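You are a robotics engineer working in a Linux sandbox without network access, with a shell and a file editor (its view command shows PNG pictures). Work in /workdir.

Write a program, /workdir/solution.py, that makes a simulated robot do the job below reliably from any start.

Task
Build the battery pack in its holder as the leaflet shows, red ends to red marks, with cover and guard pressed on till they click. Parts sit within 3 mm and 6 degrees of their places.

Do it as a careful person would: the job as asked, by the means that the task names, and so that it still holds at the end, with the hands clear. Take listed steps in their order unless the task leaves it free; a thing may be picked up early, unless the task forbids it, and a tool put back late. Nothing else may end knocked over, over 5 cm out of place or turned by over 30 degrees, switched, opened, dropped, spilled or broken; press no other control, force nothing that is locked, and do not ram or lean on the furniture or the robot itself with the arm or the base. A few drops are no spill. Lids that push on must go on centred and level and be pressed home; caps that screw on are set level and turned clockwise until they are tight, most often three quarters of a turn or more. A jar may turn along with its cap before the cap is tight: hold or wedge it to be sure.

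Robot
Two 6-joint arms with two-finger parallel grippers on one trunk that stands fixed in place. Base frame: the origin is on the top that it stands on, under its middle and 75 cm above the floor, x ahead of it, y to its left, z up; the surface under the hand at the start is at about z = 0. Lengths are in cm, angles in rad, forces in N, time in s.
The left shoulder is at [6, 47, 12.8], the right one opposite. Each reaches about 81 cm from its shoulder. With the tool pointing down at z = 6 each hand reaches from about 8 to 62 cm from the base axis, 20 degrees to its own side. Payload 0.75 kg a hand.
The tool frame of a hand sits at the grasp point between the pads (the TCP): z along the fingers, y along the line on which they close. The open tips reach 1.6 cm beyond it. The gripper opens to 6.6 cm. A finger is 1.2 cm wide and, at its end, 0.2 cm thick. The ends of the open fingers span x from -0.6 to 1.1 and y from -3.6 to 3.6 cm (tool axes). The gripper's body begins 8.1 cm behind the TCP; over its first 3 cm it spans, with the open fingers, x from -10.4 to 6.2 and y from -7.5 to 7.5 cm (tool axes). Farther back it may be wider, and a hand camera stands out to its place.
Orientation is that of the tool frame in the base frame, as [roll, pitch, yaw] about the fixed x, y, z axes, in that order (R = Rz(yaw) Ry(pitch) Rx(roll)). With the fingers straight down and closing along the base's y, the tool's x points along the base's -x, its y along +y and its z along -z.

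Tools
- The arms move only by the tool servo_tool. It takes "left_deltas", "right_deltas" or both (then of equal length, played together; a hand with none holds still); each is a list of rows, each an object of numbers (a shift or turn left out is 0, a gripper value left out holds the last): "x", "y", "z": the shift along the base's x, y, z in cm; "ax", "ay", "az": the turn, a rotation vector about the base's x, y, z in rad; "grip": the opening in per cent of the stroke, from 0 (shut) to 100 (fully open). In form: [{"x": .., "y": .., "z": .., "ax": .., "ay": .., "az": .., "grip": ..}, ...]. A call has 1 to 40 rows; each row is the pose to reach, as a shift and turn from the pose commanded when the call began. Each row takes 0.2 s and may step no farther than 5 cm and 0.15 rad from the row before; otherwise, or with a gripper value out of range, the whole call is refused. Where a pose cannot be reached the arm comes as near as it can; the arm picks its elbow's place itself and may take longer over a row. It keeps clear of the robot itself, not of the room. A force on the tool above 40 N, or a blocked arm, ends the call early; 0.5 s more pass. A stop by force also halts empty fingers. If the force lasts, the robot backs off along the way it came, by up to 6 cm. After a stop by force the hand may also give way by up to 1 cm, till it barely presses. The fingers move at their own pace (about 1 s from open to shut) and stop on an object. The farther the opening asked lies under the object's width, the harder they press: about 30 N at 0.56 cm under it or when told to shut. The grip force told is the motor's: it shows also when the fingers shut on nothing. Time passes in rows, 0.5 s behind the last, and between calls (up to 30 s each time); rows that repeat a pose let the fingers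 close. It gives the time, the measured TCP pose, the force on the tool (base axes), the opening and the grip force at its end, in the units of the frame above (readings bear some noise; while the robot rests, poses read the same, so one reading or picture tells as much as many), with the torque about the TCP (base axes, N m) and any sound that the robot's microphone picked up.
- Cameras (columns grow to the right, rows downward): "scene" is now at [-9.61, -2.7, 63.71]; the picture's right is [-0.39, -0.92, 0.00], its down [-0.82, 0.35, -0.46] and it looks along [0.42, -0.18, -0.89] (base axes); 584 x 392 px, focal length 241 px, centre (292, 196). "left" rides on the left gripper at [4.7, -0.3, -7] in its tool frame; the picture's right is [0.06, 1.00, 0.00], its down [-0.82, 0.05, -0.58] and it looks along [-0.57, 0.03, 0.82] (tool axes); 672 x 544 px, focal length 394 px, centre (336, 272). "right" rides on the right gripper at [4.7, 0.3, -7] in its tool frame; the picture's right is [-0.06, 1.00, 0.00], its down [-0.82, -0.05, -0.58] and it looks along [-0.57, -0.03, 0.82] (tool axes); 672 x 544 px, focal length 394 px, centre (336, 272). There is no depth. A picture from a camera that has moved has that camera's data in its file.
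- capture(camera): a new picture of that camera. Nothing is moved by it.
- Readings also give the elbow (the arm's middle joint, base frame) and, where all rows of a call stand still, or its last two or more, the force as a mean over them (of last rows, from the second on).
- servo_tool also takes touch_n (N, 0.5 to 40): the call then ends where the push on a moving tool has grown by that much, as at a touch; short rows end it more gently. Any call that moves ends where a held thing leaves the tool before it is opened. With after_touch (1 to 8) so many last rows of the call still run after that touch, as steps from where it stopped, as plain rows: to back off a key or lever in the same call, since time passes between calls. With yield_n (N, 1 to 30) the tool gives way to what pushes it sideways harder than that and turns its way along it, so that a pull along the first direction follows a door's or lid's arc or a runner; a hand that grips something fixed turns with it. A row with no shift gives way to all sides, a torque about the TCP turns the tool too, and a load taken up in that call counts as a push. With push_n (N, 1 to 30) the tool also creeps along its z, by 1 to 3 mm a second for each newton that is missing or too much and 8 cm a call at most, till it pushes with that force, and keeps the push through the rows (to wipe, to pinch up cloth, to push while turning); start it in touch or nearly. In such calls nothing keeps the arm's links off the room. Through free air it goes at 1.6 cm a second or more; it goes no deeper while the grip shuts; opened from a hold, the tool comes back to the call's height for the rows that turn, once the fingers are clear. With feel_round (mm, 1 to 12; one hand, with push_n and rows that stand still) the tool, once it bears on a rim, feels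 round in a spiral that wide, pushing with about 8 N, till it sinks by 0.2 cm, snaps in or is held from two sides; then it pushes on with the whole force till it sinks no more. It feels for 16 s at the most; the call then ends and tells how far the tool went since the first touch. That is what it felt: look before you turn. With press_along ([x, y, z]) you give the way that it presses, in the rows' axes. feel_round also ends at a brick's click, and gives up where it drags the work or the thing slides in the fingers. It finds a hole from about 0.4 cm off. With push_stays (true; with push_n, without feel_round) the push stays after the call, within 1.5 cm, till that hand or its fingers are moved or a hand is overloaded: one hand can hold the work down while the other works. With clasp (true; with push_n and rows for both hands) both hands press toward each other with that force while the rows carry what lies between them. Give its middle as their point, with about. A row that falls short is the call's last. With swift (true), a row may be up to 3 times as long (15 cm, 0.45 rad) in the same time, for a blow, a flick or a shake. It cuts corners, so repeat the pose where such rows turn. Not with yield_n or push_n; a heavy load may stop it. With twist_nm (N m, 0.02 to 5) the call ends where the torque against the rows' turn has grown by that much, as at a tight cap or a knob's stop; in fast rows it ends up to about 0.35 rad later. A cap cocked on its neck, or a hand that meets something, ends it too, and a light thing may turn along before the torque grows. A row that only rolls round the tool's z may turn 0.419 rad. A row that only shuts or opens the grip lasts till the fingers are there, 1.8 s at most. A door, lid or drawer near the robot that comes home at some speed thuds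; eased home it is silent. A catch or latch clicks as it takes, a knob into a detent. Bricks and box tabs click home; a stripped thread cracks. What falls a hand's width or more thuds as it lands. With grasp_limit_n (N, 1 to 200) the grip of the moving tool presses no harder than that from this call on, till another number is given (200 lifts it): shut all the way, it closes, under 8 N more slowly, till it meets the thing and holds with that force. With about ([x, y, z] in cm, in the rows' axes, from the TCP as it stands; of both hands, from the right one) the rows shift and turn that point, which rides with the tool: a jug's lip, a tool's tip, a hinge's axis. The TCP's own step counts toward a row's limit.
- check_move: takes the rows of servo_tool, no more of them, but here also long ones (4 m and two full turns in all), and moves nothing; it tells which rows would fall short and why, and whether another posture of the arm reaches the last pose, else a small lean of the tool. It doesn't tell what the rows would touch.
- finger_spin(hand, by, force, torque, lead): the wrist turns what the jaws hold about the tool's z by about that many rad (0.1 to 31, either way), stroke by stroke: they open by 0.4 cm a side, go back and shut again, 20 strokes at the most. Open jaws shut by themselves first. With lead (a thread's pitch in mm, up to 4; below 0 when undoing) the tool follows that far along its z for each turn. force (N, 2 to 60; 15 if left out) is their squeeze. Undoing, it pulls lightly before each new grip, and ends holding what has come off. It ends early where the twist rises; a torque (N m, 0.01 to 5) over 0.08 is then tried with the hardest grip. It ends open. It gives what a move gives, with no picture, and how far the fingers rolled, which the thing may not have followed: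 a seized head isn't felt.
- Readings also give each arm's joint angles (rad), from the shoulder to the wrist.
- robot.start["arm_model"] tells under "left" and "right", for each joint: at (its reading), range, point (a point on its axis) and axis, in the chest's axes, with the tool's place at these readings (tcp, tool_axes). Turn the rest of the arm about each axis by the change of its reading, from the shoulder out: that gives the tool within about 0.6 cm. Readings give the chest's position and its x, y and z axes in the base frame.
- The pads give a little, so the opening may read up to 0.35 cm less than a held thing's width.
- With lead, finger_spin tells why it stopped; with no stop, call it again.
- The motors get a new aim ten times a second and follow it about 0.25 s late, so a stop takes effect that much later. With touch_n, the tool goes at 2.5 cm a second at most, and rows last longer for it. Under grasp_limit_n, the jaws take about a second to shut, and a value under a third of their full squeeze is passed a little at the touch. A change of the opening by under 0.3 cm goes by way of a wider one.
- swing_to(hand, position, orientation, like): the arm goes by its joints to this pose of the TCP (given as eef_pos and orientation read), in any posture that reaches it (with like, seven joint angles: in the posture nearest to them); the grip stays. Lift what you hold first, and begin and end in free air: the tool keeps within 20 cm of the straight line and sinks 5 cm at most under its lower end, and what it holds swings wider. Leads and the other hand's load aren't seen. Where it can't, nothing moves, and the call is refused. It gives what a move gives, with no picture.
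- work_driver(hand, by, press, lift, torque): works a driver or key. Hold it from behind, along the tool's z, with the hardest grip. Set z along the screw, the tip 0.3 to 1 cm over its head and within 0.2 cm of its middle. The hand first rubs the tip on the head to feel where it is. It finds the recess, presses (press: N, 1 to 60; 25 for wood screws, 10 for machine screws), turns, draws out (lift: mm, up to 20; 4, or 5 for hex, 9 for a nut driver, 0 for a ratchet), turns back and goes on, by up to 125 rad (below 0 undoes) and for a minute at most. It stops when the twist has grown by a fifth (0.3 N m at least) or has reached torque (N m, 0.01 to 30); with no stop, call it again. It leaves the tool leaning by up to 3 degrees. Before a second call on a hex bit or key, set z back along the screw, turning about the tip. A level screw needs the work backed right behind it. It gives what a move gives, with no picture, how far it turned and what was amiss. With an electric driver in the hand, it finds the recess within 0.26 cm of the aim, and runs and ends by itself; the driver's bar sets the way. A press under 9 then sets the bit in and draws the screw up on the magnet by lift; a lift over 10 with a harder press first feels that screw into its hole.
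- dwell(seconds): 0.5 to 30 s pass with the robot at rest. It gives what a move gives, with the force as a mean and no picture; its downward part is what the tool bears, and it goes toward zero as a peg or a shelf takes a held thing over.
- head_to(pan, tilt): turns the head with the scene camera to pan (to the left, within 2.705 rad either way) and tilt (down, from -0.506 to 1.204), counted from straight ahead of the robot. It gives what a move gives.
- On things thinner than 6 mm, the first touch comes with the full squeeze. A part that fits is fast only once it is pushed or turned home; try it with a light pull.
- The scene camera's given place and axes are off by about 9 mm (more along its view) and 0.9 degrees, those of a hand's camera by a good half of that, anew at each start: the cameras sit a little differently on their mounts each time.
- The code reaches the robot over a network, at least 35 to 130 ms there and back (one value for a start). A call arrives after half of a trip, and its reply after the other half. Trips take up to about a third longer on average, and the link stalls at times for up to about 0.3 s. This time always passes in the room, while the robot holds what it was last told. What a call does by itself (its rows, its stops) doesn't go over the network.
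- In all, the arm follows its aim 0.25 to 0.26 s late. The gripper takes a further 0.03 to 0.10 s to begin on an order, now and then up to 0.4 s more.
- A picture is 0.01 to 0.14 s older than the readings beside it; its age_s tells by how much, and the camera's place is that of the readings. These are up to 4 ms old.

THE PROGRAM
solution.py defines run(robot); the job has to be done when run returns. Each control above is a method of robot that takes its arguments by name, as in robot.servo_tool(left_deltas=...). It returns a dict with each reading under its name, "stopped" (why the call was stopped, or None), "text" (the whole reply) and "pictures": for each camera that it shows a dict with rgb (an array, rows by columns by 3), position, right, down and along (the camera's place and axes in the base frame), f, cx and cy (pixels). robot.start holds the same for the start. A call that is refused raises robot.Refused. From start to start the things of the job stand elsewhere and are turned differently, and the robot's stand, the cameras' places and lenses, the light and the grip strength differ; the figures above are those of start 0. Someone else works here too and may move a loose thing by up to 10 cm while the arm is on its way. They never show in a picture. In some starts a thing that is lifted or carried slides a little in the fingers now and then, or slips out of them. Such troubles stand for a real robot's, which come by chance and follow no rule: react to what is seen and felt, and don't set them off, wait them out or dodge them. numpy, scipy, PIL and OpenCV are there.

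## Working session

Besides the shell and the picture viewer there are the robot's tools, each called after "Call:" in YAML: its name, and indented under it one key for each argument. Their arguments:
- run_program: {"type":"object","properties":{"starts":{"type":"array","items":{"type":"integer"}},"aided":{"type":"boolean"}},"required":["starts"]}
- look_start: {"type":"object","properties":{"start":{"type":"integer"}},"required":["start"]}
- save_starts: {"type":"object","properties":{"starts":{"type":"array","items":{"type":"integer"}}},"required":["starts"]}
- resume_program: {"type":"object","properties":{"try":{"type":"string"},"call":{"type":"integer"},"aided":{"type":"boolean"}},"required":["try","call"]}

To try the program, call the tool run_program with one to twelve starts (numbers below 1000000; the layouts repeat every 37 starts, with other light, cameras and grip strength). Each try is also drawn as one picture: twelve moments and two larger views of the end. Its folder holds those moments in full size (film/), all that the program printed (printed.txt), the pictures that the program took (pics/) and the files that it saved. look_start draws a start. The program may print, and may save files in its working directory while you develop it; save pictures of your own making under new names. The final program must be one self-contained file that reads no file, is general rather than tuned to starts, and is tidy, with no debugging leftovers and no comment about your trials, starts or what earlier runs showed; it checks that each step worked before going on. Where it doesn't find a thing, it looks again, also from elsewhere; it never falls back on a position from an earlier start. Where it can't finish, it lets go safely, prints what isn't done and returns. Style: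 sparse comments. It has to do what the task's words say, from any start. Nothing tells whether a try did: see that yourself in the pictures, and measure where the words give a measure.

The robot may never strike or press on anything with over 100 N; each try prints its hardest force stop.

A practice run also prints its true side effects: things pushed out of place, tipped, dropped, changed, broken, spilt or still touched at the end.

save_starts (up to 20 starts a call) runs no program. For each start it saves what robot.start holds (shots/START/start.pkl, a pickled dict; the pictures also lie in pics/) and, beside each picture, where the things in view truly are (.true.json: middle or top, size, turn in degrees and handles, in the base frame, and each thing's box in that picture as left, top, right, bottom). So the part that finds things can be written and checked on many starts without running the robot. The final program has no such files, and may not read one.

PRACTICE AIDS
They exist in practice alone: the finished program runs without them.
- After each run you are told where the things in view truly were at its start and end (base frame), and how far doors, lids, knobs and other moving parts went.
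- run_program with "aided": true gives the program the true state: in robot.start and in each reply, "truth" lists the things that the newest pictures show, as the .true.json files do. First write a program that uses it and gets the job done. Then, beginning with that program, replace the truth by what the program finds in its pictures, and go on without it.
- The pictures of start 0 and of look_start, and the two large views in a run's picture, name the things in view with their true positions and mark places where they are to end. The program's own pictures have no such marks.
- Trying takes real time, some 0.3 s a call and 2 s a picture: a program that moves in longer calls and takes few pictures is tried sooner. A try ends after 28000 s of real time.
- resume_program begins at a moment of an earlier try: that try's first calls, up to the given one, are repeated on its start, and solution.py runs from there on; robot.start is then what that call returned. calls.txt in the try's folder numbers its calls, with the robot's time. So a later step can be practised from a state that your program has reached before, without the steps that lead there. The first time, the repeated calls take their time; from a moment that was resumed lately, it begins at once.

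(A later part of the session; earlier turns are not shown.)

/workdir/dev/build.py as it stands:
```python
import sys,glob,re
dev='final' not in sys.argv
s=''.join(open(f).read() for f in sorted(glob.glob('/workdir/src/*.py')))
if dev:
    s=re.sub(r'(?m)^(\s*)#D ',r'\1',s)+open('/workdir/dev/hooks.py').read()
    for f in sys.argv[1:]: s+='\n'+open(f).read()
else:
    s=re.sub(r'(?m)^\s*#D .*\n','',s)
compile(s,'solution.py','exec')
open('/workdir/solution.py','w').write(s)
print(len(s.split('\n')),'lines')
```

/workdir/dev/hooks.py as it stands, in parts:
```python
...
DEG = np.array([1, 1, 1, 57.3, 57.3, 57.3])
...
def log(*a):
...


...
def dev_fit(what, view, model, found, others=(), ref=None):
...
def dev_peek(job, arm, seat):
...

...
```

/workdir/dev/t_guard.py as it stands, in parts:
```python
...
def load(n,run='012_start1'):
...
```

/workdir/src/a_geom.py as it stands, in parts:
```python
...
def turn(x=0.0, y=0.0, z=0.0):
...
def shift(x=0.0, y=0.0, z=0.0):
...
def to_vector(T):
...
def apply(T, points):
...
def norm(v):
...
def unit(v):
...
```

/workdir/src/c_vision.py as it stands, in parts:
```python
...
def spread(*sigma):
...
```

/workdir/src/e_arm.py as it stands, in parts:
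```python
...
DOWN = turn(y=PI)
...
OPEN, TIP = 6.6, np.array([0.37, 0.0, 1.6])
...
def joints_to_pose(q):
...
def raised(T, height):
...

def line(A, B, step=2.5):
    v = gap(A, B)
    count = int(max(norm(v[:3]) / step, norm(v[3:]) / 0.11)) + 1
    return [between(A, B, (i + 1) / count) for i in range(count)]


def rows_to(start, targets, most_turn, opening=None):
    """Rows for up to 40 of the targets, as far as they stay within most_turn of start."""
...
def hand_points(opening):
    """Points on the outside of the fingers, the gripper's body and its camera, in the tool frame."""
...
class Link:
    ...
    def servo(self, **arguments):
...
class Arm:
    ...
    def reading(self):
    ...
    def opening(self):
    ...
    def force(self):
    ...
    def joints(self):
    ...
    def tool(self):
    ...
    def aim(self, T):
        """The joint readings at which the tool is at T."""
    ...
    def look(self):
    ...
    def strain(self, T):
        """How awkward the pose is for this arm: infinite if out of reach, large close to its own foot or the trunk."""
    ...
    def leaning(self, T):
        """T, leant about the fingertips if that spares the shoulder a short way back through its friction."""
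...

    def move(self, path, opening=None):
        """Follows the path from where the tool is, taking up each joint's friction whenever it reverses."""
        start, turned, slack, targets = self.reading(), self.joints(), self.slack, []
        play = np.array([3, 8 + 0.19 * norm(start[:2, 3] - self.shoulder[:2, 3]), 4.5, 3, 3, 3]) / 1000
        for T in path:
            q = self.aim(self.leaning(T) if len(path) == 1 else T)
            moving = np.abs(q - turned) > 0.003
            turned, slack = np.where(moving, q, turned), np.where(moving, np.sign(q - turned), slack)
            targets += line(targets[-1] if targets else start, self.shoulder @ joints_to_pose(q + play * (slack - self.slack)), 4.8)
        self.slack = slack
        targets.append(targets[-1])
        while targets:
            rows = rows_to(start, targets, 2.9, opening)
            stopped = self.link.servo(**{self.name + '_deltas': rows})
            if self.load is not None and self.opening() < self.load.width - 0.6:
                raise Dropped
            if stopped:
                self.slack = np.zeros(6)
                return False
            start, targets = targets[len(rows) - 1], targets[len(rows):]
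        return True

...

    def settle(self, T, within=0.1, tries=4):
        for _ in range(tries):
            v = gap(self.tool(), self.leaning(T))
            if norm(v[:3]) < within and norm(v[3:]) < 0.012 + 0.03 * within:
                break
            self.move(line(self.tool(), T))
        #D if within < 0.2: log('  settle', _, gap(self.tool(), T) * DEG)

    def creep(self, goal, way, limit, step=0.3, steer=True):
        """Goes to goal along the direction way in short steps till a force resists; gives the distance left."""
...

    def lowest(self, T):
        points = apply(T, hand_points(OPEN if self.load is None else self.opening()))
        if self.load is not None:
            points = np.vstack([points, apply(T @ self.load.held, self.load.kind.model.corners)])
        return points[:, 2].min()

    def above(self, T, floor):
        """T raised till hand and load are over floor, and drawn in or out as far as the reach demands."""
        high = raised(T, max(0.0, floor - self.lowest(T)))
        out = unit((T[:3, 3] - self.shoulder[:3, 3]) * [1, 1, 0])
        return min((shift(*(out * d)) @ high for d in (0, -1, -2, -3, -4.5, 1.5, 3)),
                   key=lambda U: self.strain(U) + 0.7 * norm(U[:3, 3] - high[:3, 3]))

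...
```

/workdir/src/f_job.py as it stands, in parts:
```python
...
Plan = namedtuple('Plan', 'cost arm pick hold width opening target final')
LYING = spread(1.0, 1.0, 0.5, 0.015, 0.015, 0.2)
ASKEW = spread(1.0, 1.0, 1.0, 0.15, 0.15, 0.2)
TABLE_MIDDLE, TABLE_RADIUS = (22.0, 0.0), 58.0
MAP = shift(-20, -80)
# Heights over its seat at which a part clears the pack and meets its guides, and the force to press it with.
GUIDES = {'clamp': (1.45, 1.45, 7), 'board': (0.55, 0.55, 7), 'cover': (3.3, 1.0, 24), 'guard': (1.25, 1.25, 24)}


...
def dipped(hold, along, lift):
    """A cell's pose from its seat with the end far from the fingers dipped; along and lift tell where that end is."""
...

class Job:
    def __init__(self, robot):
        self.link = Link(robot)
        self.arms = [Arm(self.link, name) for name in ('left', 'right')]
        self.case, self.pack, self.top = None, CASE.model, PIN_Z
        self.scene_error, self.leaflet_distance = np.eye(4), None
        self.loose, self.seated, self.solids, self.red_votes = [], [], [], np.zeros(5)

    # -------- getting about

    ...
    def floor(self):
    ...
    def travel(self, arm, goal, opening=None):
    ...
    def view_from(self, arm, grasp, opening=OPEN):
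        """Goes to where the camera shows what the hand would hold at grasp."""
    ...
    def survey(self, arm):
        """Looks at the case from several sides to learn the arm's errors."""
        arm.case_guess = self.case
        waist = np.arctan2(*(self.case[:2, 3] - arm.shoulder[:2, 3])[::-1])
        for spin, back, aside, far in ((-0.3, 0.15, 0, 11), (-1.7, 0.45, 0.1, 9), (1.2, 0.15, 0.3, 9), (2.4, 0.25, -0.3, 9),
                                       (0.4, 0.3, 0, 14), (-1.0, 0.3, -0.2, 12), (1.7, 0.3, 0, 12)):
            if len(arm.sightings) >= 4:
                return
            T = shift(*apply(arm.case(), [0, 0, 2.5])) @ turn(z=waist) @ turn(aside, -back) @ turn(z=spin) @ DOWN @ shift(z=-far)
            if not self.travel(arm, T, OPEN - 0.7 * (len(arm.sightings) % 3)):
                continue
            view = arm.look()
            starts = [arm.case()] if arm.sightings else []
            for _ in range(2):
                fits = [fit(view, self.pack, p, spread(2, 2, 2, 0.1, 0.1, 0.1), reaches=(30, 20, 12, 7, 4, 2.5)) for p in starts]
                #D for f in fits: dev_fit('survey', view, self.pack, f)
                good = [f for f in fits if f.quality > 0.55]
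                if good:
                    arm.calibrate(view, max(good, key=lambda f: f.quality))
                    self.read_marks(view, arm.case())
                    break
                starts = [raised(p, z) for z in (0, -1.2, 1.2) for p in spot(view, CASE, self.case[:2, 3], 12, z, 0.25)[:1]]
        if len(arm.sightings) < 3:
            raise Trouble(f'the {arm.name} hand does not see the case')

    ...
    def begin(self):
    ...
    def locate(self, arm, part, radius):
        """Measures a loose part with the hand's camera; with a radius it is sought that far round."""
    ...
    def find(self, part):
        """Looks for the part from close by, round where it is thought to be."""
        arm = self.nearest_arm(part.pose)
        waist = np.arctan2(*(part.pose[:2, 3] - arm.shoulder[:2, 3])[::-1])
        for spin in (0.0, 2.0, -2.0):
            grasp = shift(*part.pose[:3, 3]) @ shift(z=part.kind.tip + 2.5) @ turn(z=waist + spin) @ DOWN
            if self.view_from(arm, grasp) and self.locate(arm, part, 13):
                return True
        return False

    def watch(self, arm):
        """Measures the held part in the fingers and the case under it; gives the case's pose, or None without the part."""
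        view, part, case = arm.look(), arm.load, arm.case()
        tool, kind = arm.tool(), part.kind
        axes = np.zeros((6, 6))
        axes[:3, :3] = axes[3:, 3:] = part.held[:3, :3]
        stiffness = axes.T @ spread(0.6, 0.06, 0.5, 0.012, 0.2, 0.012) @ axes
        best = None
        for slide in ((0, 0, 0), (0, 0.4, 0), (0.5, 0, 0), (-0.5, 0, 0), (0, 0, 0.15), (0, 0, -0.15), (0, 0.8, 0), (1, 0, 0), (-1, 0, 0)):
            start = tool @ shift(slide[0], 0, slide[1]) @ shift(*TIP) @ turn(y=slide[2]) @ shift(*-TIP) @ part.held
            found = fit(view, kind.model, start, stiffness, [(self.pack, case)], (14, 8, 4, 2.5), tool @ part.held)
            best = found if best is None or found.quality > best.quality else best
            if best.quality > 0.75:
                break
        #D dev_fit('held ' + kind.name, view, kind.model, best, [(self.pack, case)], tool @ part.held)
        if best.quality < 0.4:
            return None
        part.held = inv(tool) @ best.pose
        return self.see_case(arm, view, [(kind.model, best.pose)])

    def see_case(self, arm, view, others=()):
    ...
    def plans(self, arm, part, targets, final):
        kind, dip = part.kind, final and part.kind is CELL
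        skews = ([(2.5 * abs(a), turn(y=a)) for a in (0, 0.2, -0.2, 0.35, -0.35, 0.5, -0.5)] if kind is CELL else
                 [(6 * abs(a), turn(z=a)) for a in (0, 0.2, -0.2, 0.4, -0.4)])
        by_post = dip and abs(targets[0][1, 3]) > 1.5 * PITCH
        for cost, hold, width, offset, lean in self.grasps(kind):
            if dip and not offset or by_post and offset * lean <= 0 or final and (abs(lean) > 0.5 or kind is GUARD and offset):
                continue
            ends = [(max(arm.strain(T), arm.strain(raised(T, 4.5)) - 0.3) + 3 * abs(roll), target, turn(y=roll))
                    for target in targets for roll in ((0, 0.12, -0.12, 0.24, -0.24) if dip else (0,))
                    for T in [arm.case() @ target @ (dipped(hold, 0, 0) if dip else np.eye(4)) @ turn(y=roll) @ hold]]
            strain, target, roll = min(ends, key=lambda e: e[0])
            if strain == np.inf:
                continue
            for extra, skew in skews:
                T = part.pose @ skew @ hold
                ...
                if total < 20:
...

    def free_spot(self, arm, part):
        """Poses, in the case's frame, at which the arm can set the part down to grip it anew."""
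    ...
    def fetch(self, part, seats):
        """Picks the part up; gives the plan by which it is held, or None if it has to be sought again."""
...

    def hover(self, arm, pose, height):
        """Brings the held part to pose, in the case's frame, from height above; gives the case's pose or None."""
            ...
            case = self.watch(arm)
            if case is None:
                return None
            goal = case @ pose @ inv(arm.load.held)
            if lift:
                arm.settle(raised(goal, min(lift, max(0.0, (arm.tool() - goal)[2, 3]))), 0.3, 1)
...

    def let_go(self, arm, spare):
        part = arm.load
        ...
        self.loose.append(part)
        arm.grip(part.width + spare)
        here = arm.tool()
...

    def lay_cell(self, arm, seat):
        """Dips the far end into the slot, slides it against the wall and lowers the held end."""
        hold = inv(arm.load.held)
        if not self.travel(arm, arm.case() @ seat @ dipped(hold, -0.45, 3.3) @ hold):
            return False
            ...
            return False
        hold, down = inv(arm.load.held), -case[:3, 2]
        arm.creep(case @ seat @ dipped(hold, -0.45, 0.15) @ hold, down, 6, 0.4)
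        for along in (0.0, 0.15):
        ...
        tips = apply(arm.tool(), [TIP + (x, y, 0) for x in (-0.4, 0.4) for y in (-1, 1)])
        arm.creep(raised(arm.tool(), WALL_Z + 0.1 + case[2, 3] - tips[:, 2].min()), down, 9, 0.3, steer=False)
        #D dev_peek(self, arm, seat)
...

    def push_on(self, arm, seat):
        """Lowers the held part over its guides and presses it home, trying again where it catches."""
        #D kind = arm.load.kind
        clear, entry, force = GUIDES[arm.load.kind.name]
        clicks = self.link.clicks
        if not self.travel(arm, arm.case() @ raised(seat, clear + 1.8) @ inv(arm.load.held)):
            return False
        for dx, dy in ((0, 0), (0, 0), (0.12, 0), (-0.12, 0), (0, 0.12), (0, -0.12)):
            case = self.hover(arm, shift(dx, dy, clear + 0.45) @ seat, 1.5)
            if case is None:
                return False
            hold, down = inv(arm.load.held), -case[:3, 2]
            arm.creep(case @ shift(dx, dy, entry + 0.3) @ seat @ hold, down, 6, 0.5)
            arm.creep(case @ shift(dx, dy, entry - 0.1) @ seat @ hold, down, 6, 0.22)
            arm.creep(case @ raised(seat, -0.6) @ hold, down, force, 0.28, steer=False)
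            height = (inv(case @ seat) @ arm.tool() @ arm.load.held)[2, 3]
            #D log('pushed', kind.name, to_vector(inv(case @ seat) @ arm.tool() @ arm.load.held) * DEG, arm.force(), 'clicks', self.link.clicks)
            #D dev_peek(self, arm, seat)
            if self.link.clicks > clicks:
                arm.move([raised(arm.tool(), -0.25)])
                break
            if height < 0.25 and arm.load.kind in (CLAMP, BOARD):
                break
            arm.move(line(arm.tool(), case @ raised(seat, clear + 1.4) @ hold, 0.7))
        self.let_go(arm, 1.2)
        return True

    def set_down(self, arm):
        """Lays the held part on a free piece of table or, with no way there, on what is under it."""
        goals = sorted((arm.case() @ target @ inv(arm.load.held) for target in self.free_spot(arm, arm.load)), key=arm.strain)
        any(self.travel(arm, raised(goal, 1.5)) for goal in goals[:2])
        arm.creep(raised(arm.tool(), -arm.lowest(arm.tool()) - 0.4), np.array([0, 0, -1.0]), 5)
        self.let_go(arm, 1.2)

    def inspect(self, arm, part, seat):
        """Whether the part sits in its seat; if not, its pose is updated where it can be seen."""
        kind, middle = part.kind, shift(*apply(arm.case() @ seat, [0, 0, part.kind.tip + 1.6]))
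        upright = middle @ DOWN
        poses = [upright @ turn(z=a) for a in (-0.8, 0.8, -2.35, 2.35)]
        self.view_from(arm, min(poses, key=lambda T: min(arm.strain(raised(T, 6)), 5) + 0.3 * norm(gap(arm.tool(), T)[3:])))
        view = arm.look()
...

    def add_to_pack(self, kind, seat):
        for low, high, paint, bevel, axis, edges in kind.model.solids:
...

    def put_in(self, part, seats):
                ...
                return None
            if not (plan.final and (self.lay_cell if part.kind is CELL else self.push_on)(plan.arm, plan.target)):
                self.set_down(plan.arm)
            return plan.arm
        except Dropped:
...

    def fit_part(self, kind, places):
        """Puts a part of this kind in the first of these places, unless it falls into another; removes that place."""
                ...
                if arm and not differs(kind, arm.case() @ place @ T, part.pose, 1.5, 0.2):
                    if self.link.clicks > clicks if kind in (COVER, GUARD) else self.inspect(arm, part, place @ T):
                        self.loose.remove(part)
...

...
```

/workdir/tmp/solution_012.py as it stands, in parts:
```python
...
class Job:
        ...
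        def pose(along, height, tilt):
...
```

```bash
cd /workdir; cp -r src tmp/src_015; python3 - <<'EOF'
import re
p='src/e_arm.py'; s=open(p).read()
old=s[s.index("    def move(self, path, opening=None):"):s.index("    def settle(self")]
new='''    def servo(self, rows, **more):
        """Plays the rows; gives whether they ran to their end."""
        stopped = self.link.servo(**{self.name + '_deltas': rows}, **more)
        if stopped or more:
            self.slack = np.zeros(6)
        if self.load is not None and self.opening() < self.load.width - 0.6:
            raise Dropped
        return not stopped

    def move(self, path, opening=None):
        """Follows the path from where the tool is, taking up each joint's friction whenever it reverses."""
        start, turned, slack, targets = self.reading(), self.joints(), self.slack, []
        play = np.array([3, 8 + 0.19 * norm(start[:2, 3] - self.shoulder[:2, 3]), 4.5, 3, 3, 3]) / 1000
        for T in path:
            q = self.aim(self.leaning(T) if len(path) == 1 else T)
            moving = np.abs(q - turned) > 0.003
            turned, slack = np.where(moving, q, turned), np.where(moving, np.sign(q - turned), slack)
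            targets += line(targets[-1] if targets else start, self.shoulder @ joints_to_pose(q + play * (slack - self.slack)), 4.8)
        self.slack = slack
        targets.append(targets[-1])
        while targets:
            rows = rows_to(start, targets, 2.9, opening)
            if not self.servo(rows):
                return False
            start, targets = targets[len(rows) - 1], targets[len(rows):]
        return True

    def grip(self, opening):
        self.servo(rows_to(DOWN, [DOWN] * 4, 1, opening))

    def feel(self, way):
        """Presses lightly along way while circling, so that a part caught on a rim slips over it."""
        self.servo(rows_to(DOWN, [DOWN] * 3, 1), push_n=8, feel_round=4, press_along=list(map(float, way)))
        #D log('FEEL', self.link.reply['stopped'], self.link.reply['text'][:400].split('time:')[0], self.force())

'''
s=s.replace(old,new)
old=s[s.index("    def lowest(self, T):"):s.index("        out = unit((T[:3, 3] - self.shoulder")]
new='''    def facing(self, point, spin, back, aside, far):
        """The tool pointing at a point from far away, leant back toward the shoulder and aside, and spun about itself."""
        waist = np.arctan2(*(point[:2] - self.shoulder[:2, 3])[::-1])
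        return shift(*point) @ turn(z=waist) @ turn(aside, -back) @ turn(z=spin) @ DOWN @ shift(z=-far)

    def lowest(self, T, swing=0.0):
        """Height of the lowest point of the hand and its load, which may swing this far between the pads."""
        points = [apply(T, hand_points(OPEN if self.load is None else self.opening()))]
        if self.load is not None:
            points += [apply(T @ pivoted(a) @ self.load.held, self.load.kind.model.corners) for a in (-swing, swing)]
        return np.vstack(points)[:, 2].min()

    def above(self, T, floor):
        """T raised till hand and load are over floor, and drawn in or out as far as the reach demands."""
        high = raised(T, max(0.0, floor - self.lowest(T, 0.4)))
'''
s=s.replace(old,new)
s=s.replace('''def line(A, B, step=2.5):''','''def pivoted(angle):
    """A turn about the line between the fingertips."""
    return shift(*TIP) @ turn(y=angle) @ shift(*-TIP)


def line(A, B, step=2.5):''')
open(p,'w').write(s)

p='src/f_job.py'; s=open(p).read()
s=s.replace("LYING = spread(1.0, 1.0, 0.5, 0.015, 0.015, 0.2)","LYING = spread(1.0, 1.0, 0.5, 0.003, 0.003, 0.2)")
s=s.replace('''# Heights over its seat at which a part clears the pack and meets its guides, and the force to press it with.
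GUIDES = {'clamp': (1.45, 1.45, 7), 'board': (0.55, 0.55, 7), 'cover': (3.3, 1.0, 24), 'guard': (1.25, 1.25, 24)}
''','''# Heights over its seat at which a part clears the pack and at which it can catch on it.
GUIDES = {'cell': (0.87, 0.87), 'clamp': (1.45, 1.45), 'board': (0.55, 0.55), 'cover': (3.3, 1.0), 'guard': (1.25, 1.25)}
SNAPPING = (COVER, GUARD)
''')
s=s.replace('''        waist = np.arctan2(*(self.case[:2, 3] - arm.shoulder[:2, 3])[::-1])
        for spin, back, aside, far in ((-0.3, 0.15, 0, 11), (-1.7, 0.45, 0.1, 9), (1.2, 0.15, 0.3, 9), (2.4, 0.25, -0.3, 9),
                                       (0.4, 0.3, 0, 14), (-1.0, 0.3, -0.2, 12), (1.7, 0.3, 0, 12)):
            if len(arm.sightings) >= 4:
                return
            T = shift(*apply(arm.case(), [0, 0, 2.5])) @ turn(z=waist) @ turn(aside, -back) @ turn(z=spin) @ DOWN @ shift(z=-far)
            if not self.travel(arm, T, OPEN - 0.7 * (len(arm.sightings) % 3)):
''','''        for stance in ((-0.3, 0.15, 0, 11), (-1.7, 0.45, 0.1, 9), (1.2, 0.15, 0.3, 9), (2.4, 0.25, -0.3, 9),
                       (0.4, 0.3, 0, 14), (-1.0, 0.3, -0.2, 12), (1.7, 0.3, 0, 12)):
            if len(arm.sightings) >= 4:
                return
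            if not self.travel(arm, arm.facing(apply(arm.case(), [0, 0, 2.5]), *stance), OPEN - 0.7 * (len(arm.sightings) % 3)):
''')
s=s.replace('''        waist = np.arctan2(*(part.pose[:2, 3] - arm.shoulder[:2, 3])[::-1])
        for spin in (0.0, 2.0, -2.0):
            grasp = shift(*part.pose[:3, 3]) @ shift(z=part.kind.tip + 2.5) @ turn(z=waist + spin) @ DOWN
            if self.view_from(arm, grasp) and self.locate(arm, part, 13):
''','''        for spin in (0.0, 2.0, -2.0):
            if self.view_from(arm, arm.facing(part.pose[:3, 3], spin, 0, 0, part.kind.tip + 2.5)) and self.locate(arm, part, 13):
''')
old=s[s.index("        tool, kind = arm.tool(), part.kind\n        axes"):s.index("        #D dev_fit('held '")]
new='''        tool, kind, axes = arm.tool(), part.kind, np.kron(np.eye(2), part.held[:3, :3])

        def measure(x, z, pitch, give):
            return fit(view, kind.model, tool @ shift(x, 0, z) @ pivoted(pitch) @ part.held,
                       axes.T @ spread(0.6, 0.06, 0.5, 0.003, give, 0.012) @ axes, [(self.pack, case)], (14, 8, 4, 2.5))

        best = unturned = measure(0, 0, 0, 0.002)
        for z, (x, pitch) in itertools.product((0, 0.6), ((0, 0), (0, 0.22), (0, -0.22), (0, 0.48), (0, -0.48), (0.7, 0), (-0.7, 0))):
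            found = measure(x, z, pitch, 0.2)
            margin = 0.08 * (norm(gap(unturned.pose, found.pose)[3:]) < 0.08)
            if found.quality > max(best.quality, unturned.quality + margin) and found.count > 0.5 * unturned.count:
                best = found
            if best.quality > 0.75:
                break
'''
s=s.replace(old,new)
old=s[s.index("    def hover(self"):s.index("    def let_go(self")]
new='''    def carry(self, arm, seat):
        """Brings the load high over its seat; gives whether it still sits well enough in the fingers to go in."""
        part = arm.load
        if not self.travel(arm, arm.above(arm.case() @ seat @ inv(part.held), self.floor())) or self.watch(arm) is None:
            return False
        hold = inv(part.held)
        if part.kind is CELL:
            if abs(apply(hold, TIP)[1]) < (2.0 if by_post(seat) else 1.2):
                return False
            hold = dipped(hold, 0, 0) @ hold
        return arm.strain(arm.case() @ seat @ hold) < 4 and -(seat @ hold)[2, 2] > np.cos(0.7)

    def hover(self, arm, pose):
        """Lowers the load to pose, in the case's frame, and trims it by sight; gives the case's pose or None."""
        goal = arm.case() @ pose @ inv(arm.load.held)
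        if arm.tool()[2, 3] > goal[2, 3] + 0.3:
            arm.settle(raised(goal, min(1.8, (arm.tool() - goal)[2, 3])), 0.3, 2)
            arm.creep(goal, PLUMB, 8, 0.5)
        case = self.watch(arm)
        if case is not None:
            arm.settle(case @ pose @ inv(arm.load.held), 0.07)
        return case

'''
s=s.replace(old,new)
old=s[s.index("        hold = inv(arm.load.held)\n        if not self.travel(arm, arm.case() @ seat @ dipped"):s.index("        if case is None:\n            return False\n        hold, down = inv(arm.load.held), -case[:3, 2]\n        arm.creep(case @ seat @ dipped")]
new='''        case = self.hover(arm, seat @ dipped(inv(arm.load.held), -0.45, 1.25))
'''
s=s.replace(old,new)
s=s.replace('''        hold, down = inv(arm.load.held), -case[:3, 2]
        arm.creep(case @ seat @ dipped(hold, -0.45, 0.15) @ hold, down, 6, 0.4)''','''        hold = inv(arm.load.held)
        arm.creep(case @ seat @ dipped(hold, -0.45, 0.15) @ hold, PLUMB, 6, 0.4)''')
s=s.replace("tips[:, 2].min()), down, 9, 0.3, steer=False)","tips[:, 2].min()), PLUMB, 9, 0.3, steer=False)")
old=s[s.index("    def push_on(self"):s.index("    def add_to_pack(self")]
new='''    def push_on(self, arm, seat):
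        """Lowers the load over its guides and presses it home, feeling round and trying again where it catches."""
        kind, clicks = arm.load.kind, self.link.clicks
        clear, entry = GUIDES[kind.name]
        for _ in range(4):
            case = self.hover(arm, raised(seat, clear + 0.45))
            if case is None:
                return False
            home = case @ seat @ inv(arm.load.held)
            #D home = dev_offset(home)
            arm.creep(raised(home, entry + 0.3), PLUMB, 6, 0.5)
            arm.creep(raised(home, entry - 0.1), PLUMB, 6, 0.22)
            height = arm.creep(raised(home, -0.4), PLUMB, 6, 0.28, steer=False) - 0.4
            #D log('entered', kind.name, gap(home, arm.tool()) * DEG, arm.force())
            if height > 0.55 * entry:
                arm.feel(PLUMB)
                height = arm.creep(raised(home, -0.4), PLUMB, 6, 0.28, steer=False) - 0.4
                #D log('felt', kind.name, gap(home, arm.tool()) * DEG, arm.force())
            if kind in SNAPPING and height < 0.55 * entry and self.link.clicks == clicks:
                arm.creep(raised(home, -0.6), PLUMB, 24, 0.28, steer=False)
            #D log('pushed', kind.name, gap(home, arm.tool()) * DEG, arm.force(), 'clicks', self.link.clicks)
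            #D dev_peek(self, arm, seat)
            if self.link.clicks > clicks:
                arm.move([raised(arm.tool(), -0.25)])
            if self.link.clicks > clicks or kind not in SNAPPING and height < 0.25:
                self.let_go(arm, 1.2)
                return True
            arm.move(line(arm.tool(), raised(home, clear + 1.4), 0.7))
        return False

    def set_down(self, arm):
        """Lays the load on a free piece of table or, with no way there, on what is under it."""
        goals = sorted((arm.case() @ target @ inv(arm.load.held) for target in self.free_spot(arm, arm.load)), key=arm.strain)
        any(self.travel(arm, raised(goal, 3.5)) for goal in goals[:3])
        arm.creep(raised(arm.tool(), -arm.lowest(arm.tool()) - 0.4), PLUMB, 5, 0.4)
        self.let_go(arm, 1.2)

    def inspect(self, arm, part, seat):
        """Whether the part sits in its seat; if not, its pose is updated where it can be seen."""
        kind, looks = part.kind, 0
        rise, half = GUIDES[kind.name][1], kind.model.half[1]
        for stance in ((0, 0.25, 0), (0.9, 0.3, 0.2), (-0.9, 0.4, -0.2), (0, 0.5, 0), (0, 0, 0)):
            if looks == 2 or not self.travel(arm, arm.facing(apply(arm.case() @ seat, [0, 0, 1]), *stance, half + 3.5), OPEN):
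                continue
            view, looks = arm.look(), looks + 1
            case = self.see_case(arm, view, [(kind.model, arm.case() @ seat)])
            level, *perched = (
                fit(view, kind.model, case @ seat @ shift(z=z) @ turn(x=tilt / half),
                    spread(0.3, 0.3, 0.003, 1e-4, 1e-4, 0.05 if z or kind is not CELL else 0.003), [(self.pack, case)])
                for z, tilt in np.array([(0, 0), (0.5, 0.5), (0.5, -0.5), (1, 0)]) * rise)
            best, error = max(perched, key=lambda f: f.quality), to_vector(inv(case @ seat) @ level.pose)
            #D dev_fit('level ' + kind.name, view, kind.model, level, [(self.pack, case)], case @ seat)
            #D dev_fit('perched ' + kind.name, view, kind.model, best, [(self.pack, case)], case @ seat)
            if level.quality > max(0.55, best.quality - 0.03) and norm(error[:2]) < 0.25 and abs(error[5]) < 0.04:
                return True
            if best.quality > 0.45:
                part.pose = best.pose
        return False

'''
s=s.replace(old,new)
s=s.replace('''            if not (plan.final and (self.lay_cell if part.kind is CELL else self.push_on)(plan.arm, plan.target)):
                self.set_down(plan.arm)
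''','''            insert = self.lay_cell if part.kind is CELL else self.push_on
            if not (plan.final and self.carry(plan.arm, plan.target) and insert(plan.arm, plan.target)):
                self.set_down(plan.arm)
''')
s=s.replace("if kind in (COVER, GUARD) else","if kind in SNAPPING else")
s=s.replace('''class Job:
''','''def by_post(seat):
    return abs(seat[1, 3]) > 1.5 * PITCH


class Job:
''')
s=s.replace('''        by_post = dip and abs(targets[0][1, 3]) > 1.5 * PITCH
''','')
s=s.replace('''            if dip and not offset or by_post and offset * lean <= 0 or final and (abs(lean) > 0.5 or kind is GUARD and offset):
                continue
''','''            if dip and (not offset or by_post(targets[0]) and offset * lean <= 0):
                continue
            if final and (abs(lean) > 0.5 or kind is GUARD and offset):
                continue
''')
s=s.replace("TABLE_MIDDLE, TABLE_RADIUS = (22.0, 0.0), 58.0","TABLE_MIDDLE, TABLE_RADIUS, PLUMB = (22.0, 0.0), 58.0, np.array([0, 0, -1.0])")
s=s.replace('''        arm.grip(part.width + spare)''','''        arm.grip(part.width + spare)''')
open(p,'w').write(s)
EOF
cat >> dev/hooks.py <<'EOF'


def dev_offset(home):
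    return home
EOF
cat > dev/x_feel.py <<'EOF'

_offs = [(0, 0), (0.3, 0), (0, 0.3), (-0.22, -0.22), (0, -0.3), (-0.3, 0), (0.2, 0.2)]
def _build(self):
    self.begin()
    self.fit_part(COVER, [shift(z=2.0)])
    part = [p for p in self.loose if p.kind is GUARD][0]
    seat = shift(z=6.3)
    plan = self.fetch(part, [seat, seat @ turn(z=PI)])
    arm, seat = plan.arm, plan.target
    log('carry', self.carry(arm, seat))
    clear, entry = GUIDES['guard']
    for dx, dy in _offs[1:]:
        case = self.hover(arm, raised(seat, clear + 0.45))
        home = case @ seat @ inv(arm.load.held)
        off = shift(dx, dy) @ home
        arm.creep(raised(off, entry + 0.3), PLUMB, 6, 0.5)
        arm.creep(raised(off, entry - 0.1), PLUMB, 6, 0.22)
        height = arm.creep(raised(off, 0.45), PLUMB, 6, 0.28, steer=False) + 0.45
        log('entered', dx, dy, gap(home, arm.tool()) * DEG, arm.force())
        if height > 0.55 * entry:
            arm.feel(PLUMB)
            print(self.link.reply['text'][:700])
            log('felt', gap(home, arm.tool()) * DEG, arm.force())
            dev_peek(self, arm, seat)
        if self.link.clicks > 1:
            self.let_go(arm, 1.2)
            return
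        arm.move(line(arm.tool(), raised(home, clear + 1.4), 0.7))
    self.push_on(arm, seat)
Job.build = _build
EOF
python3 dev/build.py dev/x_feel.py
```

```text
1453 lines
```

Call:
run_program:
  starts: [1,38]

```text
start 1: the program ran to its end; ended at 477 s after 320 calls; force stops 0; side effects: none; picture: runs/017_start1/film.png
truly, at the start (base frame, cm): battery cell middle [22.8, 33.8, 1.7], turned -82.0 degrees; battery cell middle [23.5, 29.2, 1.7], turned -82.0 degrees; battery cell middle [24.1, 24.6, 1.7], turned -82.0 degrees; battery cell middle [24.8, 20.1, 1.7], turned -82.0 degrees; battery cell middle [25.4, 15.5, 1.7], turned -82.0 degrees; cell clamp middle [34.2, 35.4, 0.5], turned -116.0 degrees; circuit board middle [41.3, -3.5, 1.0], turned 63.0 degrees; pack cover middle [23.9, -29.2, 2.8], turned 47.0 degrees; terminal guard middle [26.3, -42.3, 0.8], turned 27.0 degrees; lower pack case middle [27.0, -4.0, 3.3], turned -90.0 degrees; cell cradle middle [24.1, 24.7, 0.6], turned -82.0 degrees; battery pack leaflet middle [52.8, 29.0, 13.3], turned -93.0 degrees; stereo camera leaflet middle [59.1, -28.0, 13.3], turned 90.0 degrees
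truly, at the end (base frame, cm): battery cell middle [22.8, 33.8, 1.7], turned -82.0 degrees; battery cell middle [23.5, 29.2, 1.7], turned -82.0 degrees; battery cell middle [24.1, 24.6, 1.7], turned -82.0 degrees; battery cell middle [24.8, 20.1, 1.7], turned -82.0 degrees; battery cell middle [25.4, 15.5, 1.7], turned -82.0 degrees; cell clamp middle [34.2, 35.4, 0.5], turned -116.0 degrees; circuit board middle [41.3, -3.5, 1.0], turned 63.0 degrees; pack cover middle [24.7, -4.0, 5.2], turned -90.0 degrees; terminal guard middle [29.4, -30.9, 0.8], turned -90.0 degrees; cell cradle middle [24.1, 24.7, 0.6], turned -82.0 degrees; battery pack leaflet middle [52.8, 29.0, 13.3], turned -93.0 degrees; stereo camera leaflet middle [59.1, -28.0, 13.3], turned 90.0 degrees
.04 -1.2 ] [ 2.8  2.  33.1] clicks 1
 429.1 peek guard q=0.81 n=92 f033_048 at [26.66 -3.29  6.61] d [ 0.24  0.08  0.17 -2.77  0.18 -0.76]
 431.4 held guard q=0.84 n=90 f034_049 at [26.39 -3.34  6.98] d [ 0.02  0.    0.16  0.03 -0.   -0.1 ]
 431.4 case q=0.10 n=392 f034_050 at [26.41 -3.4  -0.02] d [-0.01  0.   -0.02  0.26  0.07  0.01]
 435.3   settle 3 [-0.02  0.05  0.03 -0.06 -0.06 -0.02]
 436.3   creep [-0.04  0.03 -0.17 -0.21  0.16  0.12] F [5.3 7.9 0.2] w 3.8
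 437.4   creep [-0.04  0.08  0.01 -0.45  0.18 -0.17] F [6.  8.7 0.4] w 3.8
 438.5   creep [-0.07  0.05 -0.34 -0.5   0.35 -0.14] F [5.4 8.1 1.1] w 3.8
 439.5   creep [-0.06  0.03 -0.3  -0.77  0.57 -0.07] F [6.4 6.7 2.9] w 3.8
 440.6   creep [-0.06  0.06 -0.29 -0.19  0.43  0.56] F [-2.6 -6.7  3.1] w 3.8
 441.7   creep [-0.04 -0.02 -0.22 -0.23 -0.05 -0.21] F [-1.3 -4.3  4.7] w 3.8
 442.7   creep [-0.09 -0.04 -0.08 -0.21  0.05  0.21] F [ 1.7 -1.2  7.4] w 3.8
 443.8   creep [-0.12 -0.01 -0.03 -0.09  0.16  0.4 ] F [4.7 3.4 8.9] w 3.8
 444.8   creep [ 0.15 -0.04 -1.03  0.19 -0.06  0.22] F [4.1 3.  8. ] w 3.8
 445.9   creep [ 0.17 -0.07 -1.01  0.03 -0.17  0.17] F [ 1.8  0.8 11.9] w 3.8
 447.0   creep [ 0.17 -0.08 -1.01 -0.09 -0.11  0.05] F [ 0.9 -0.4 13.4] w 3.8
 447.0 entered guard [-0.17  0.08  0.61  0.09  0.11 -0.05] [ 0.9 -0.4 13.4]
 448.1   creep [ 0.17 -0.13 -1.14 -0.31 -0.05 -0.03] F [ 5.2  2.1 19.3] w 3.78
 449.1   creep [ 0.16 -0.19 -1.13 -0.47 -0.05  0.04] F [ 3.5  1.3 19.9] w 3.78
 450.2   creep [ 0.14 -0.18 -1.15 -0.69  0.06  0.02] F [ 4.3  2.  22.9] w 3.78
 451.2   creep [ 0.14 -0.19 -1.14 -0.74  0.17  0.05] F [ 4.4  2.8 25. ] w 3.78
 452.3   creep [ 0.12 -0.21 -1.15 -0.9   0.11  0.17] F [ 4.1  0.5 28.4] w 3.78
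 453.3   creep [ 0.1  -0.21 -1.12 -1.33  0.11  0.3 ] F [ 6.   0.8 31. ] w 3.8
 453.3 pushed guard [-0.1   0.21  0.52  1.33 -0.11 -0.3 ] [ 6.   0.8 31. ] clicks 1
 453.3 peek guard q=0.86 n=90 f035_051 at [26.35 -3.18  7.  ] d [-0.2   0.15  0.57 -0.49 -0.38 -0.1 ]
 461.8   creep [-0.15  0.02 -3.05  0.02  0.41  0.05] F [2.  0.  2.6] w 3.8
 462.9   creep [ 0.02 -0.02 -2.67  0.1  -0.28  0.2 ] F [1.7 0.7 2.2] w 3.8
 463.9   creep [-0.02 -0.05 -2.3  -0.2   0.15  0.04] F [1.2 0.2 1.7] w 3.8
 465.0   creep [-0.03 -0.01 -1.86 -0.18  0.11 -0.04] F [1.4 0.  2.2] w 3.8
 466.0   creep [ 0.1   0.06 -1.46 -0.1  -0.05  0.02] F [1.3 0.4 2.1] w 3.8
 467.1   creep [ 0.05  0.04 -1.06  0.03 -0.1   0.12] F [ 0.3 -0.4  4.7] w 3.8
 468.1   creep [ 0.04  0.04 -1.04 -0.08 -0.07 -0.35] F [-3.8 -2.7 14.8] w 3.8

start 38: the program ran to its end; ended at 455 s after 281 calls; force stops 0; side effects: cells cover is still touched; picture: runs/017_start38/film.png
truly, at the start (base frame, cm): battery cell middle [22.8, 33.7, 1.7], turned -82.0 degrees; battery cell middle [23.5, 29.2, 1.7], turned -82.0 degrees; battery cell middle [24.1, 24.6, 1.7], turned -82.0 degrees; battery cell middle [24.8, 20.1, 1.7], turned -82.0 degrees; battery cell middle [25.4, 15.5, 1.7], turned -82.0 degrees; cell clamp middle [34.2, 35.4, 0.5], turned -116.0 degrees; circuit board middle [41.3, -3.5, 1.0], turned 63.0 degrees; pack cover middle [23.9, -29.2, 2.8], turned 47.0 degrees; terminal guard middle [26.3, -42.3, 0.8], turned 27.0 degrees; lower pack case middle [27.0, -4.0, 3.3], turned -90.0 degrees; cell cradle middle [24.1, 24.7, 0.6], turned -82.0 degrees; battery pack leaflet middle [52.8, 29.0, 13.3], turned -93.0 degrees; stereo camera leaflet middle [59.1, -28.0, 13.3], turned 90.0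 degrees
truly, at the end (base frame, cm): battery cell middle [22.8, 33.7, 1.7], turned -82.0 degrees; battery cell middle [23.5, 29.2, 1.7], turned -82.0 degrees; battery cell middle [24.1, 24.6, 1.7], turned -82.0 degrees; battery cell middle [24.8, 20.1, 1.7], turned -82.0 degrees; battery cell middle [25.4, 15.5, 1.7], turned -82.0 degrees; cell clamp middle [34.2, 35.4, 0.5], turned -116.0 degrees; circuit board middle [41.3, -3.5, 1.0], turned 63.0 degrees; pack cover middle [27.1, -4.0, 4.8], turned -90.0 degrees; terminal guard middle [26.2, -5.1, 7.9], turned -81.0 degrees; lower pack case middle [27.1, -4.0, 3.3], turned -90.0 degrees; cell cradle middle [24.1, 24.7, 0.6], turned -82.0 degrees; battery pack leaflet middle [52.8, 29.0, 13.3], turned -93.0 degrees; stereo camera leaflet middle [59.1, -28.0, 13.3], turned 90.0 degrees
18 -1.86] F [ 1.1 13.6 23.3] w 3.19
 381.6 entered guard [-0.83 -1.01  1.58  2.08 -1.18  1.86] [ 1.1 13.6 23.3]
 398.4 FEEL None  [ -2.7 -12.6   7.3]
 399.5   creep [ 0.64  0.96 -1.99 -0.58  0.74 -5.28] F [ 0.   7.1 18.7] w 3.19
 399.5 felt guard [-0.64 -0.96  1.59  0.58 -0.74  5.28] [ 0.   7.1 18.7]
 399.5 pushed guard [-0.64 -0.96  1.59  0.58 -0.74  5.28] [ 0.   7.1 18.7] clicks 1
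 399.5 peek guard q=0.92 n=130 f033_047 at [25.93 -4.26  7.87] d [-0.66 -0.91  1.58  0.37 -0.6   5.14]
 400.8 held guard q=0.91 n=129 f034_048 at [25.93 -4.24  7.88] d [-0.   -0.   -0.    0.01  0.09  0.13]
 400.8 case q=0.79 n=103 f034_049 at [26.58 -3.29  0.  ] d [ 0.06  0.08  0.    0.15 -0.09  0.27]
 400.8   calib right chi 5.3 local [ 0.05  0.07  0.    0.16 -0.07  0.25]
 405.0   settle 3 [ 0.72  0.95  0.13 -1.35  0.72 -2.75]
 405.8   creep [ 0.71  0.95 -0.44 -1.34  0.72 -2.59] F [-1.6 -2.2 16.7] w 3.19
 406.8   creep [ 0.72  0.99 -1.97 -1.59  1.02 -2.17] F [ 1.8 13.5 25.2] w 3.19
 406.8 entered guard [-0.72 -0.99  1.57  1.59 -1.02  2.17] [ 1.8 13.5 25.2]
 423.6 FEEL None  [ 4.7  9.  16.1]
 424.6   creep [ 0.51  0.99 -1.95 -0.27  1.05 -6.39] F [-0.5 -6.1 14.9] w 3.19
 424.6 felt guard [-0.51 -0.99  1.55  0.27 -1.05  6.39] [-0.5 -6.1 14.9]
 424.6 pushed guard [-0.51 -0.99  1.55  0.27 -1.05  6.39] [-0.5 -6.1 14.9] clicks 1
 424.6 peek guard q=0.91 n=130 f035_050 at [26.12 -4.27  7.85] d [-0.47 -0.91  1.58  0.47 -1.04  6.59]
 425.9 held guard q=0.90 n=130 f036_051 at [26.12 -4.26  7.86] d [0.   0.01 0.   0.01 0.02 0.02]
 425.9 case q=0.75 n=106 f036_052 at [26.59 -3.38 -0.04] d [ 0.07 -0.03 -0.04 -0.13 -0.08 -0.11]
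 425.9   calib right chi 5.0 local [ 0.06 -0.03 -0.03 -0.12 -0.06 -0.09]
 430.0   settle 3 [ 0.57  0.95  0.11 -1.2   0.84 -4.05]
 430.8   creep [ 0.63  0.99 -0.44 -1.28  0.96 -3.68] F [ 3.6  3.7 18.6] w 3.19
 431.8   creep [ 0.65  1.01 -1.97 -1.59  1.21 -3.11] F [ 5.4 14.4 25. ] w 3.19
 431.8 entered guard [-0.65 -1.01  1.57  1.59 -1.21  3.11] [ 5.4 14.4 25. ]
 448.6 FEEL None  [ 3.1 10.2 15.9]
 449.7   creep [ 0.53  0.9  -1.98 -0.33  0.33 -7.82] F [ 3.4  8.1 18.8] w 3.19
 449.7 felt guard [-0.53 -0.9   1.58  0.33 -0.33  7.82] [ 3.4  8.1 18.8]
 449.7 pushed guard [-0.53 -0.9   1.58  0.33 -0.33  7.82] [ 3.4  8.1 18.8] clicks 1
 449.7 peek guard q=0.91 n=130 f037_053 at [26.1  -4.26  7.85] d [-0.44 -0.9   1.59  0.17 -0.28  7.48]
 452.6   creep [ 0.01  0.03 -7.84  0.06  0.13  0.18] F [ 3.2 11.9 23. ] w 3.19
Not finished: the right arm finds no way back. In place: cover.
```

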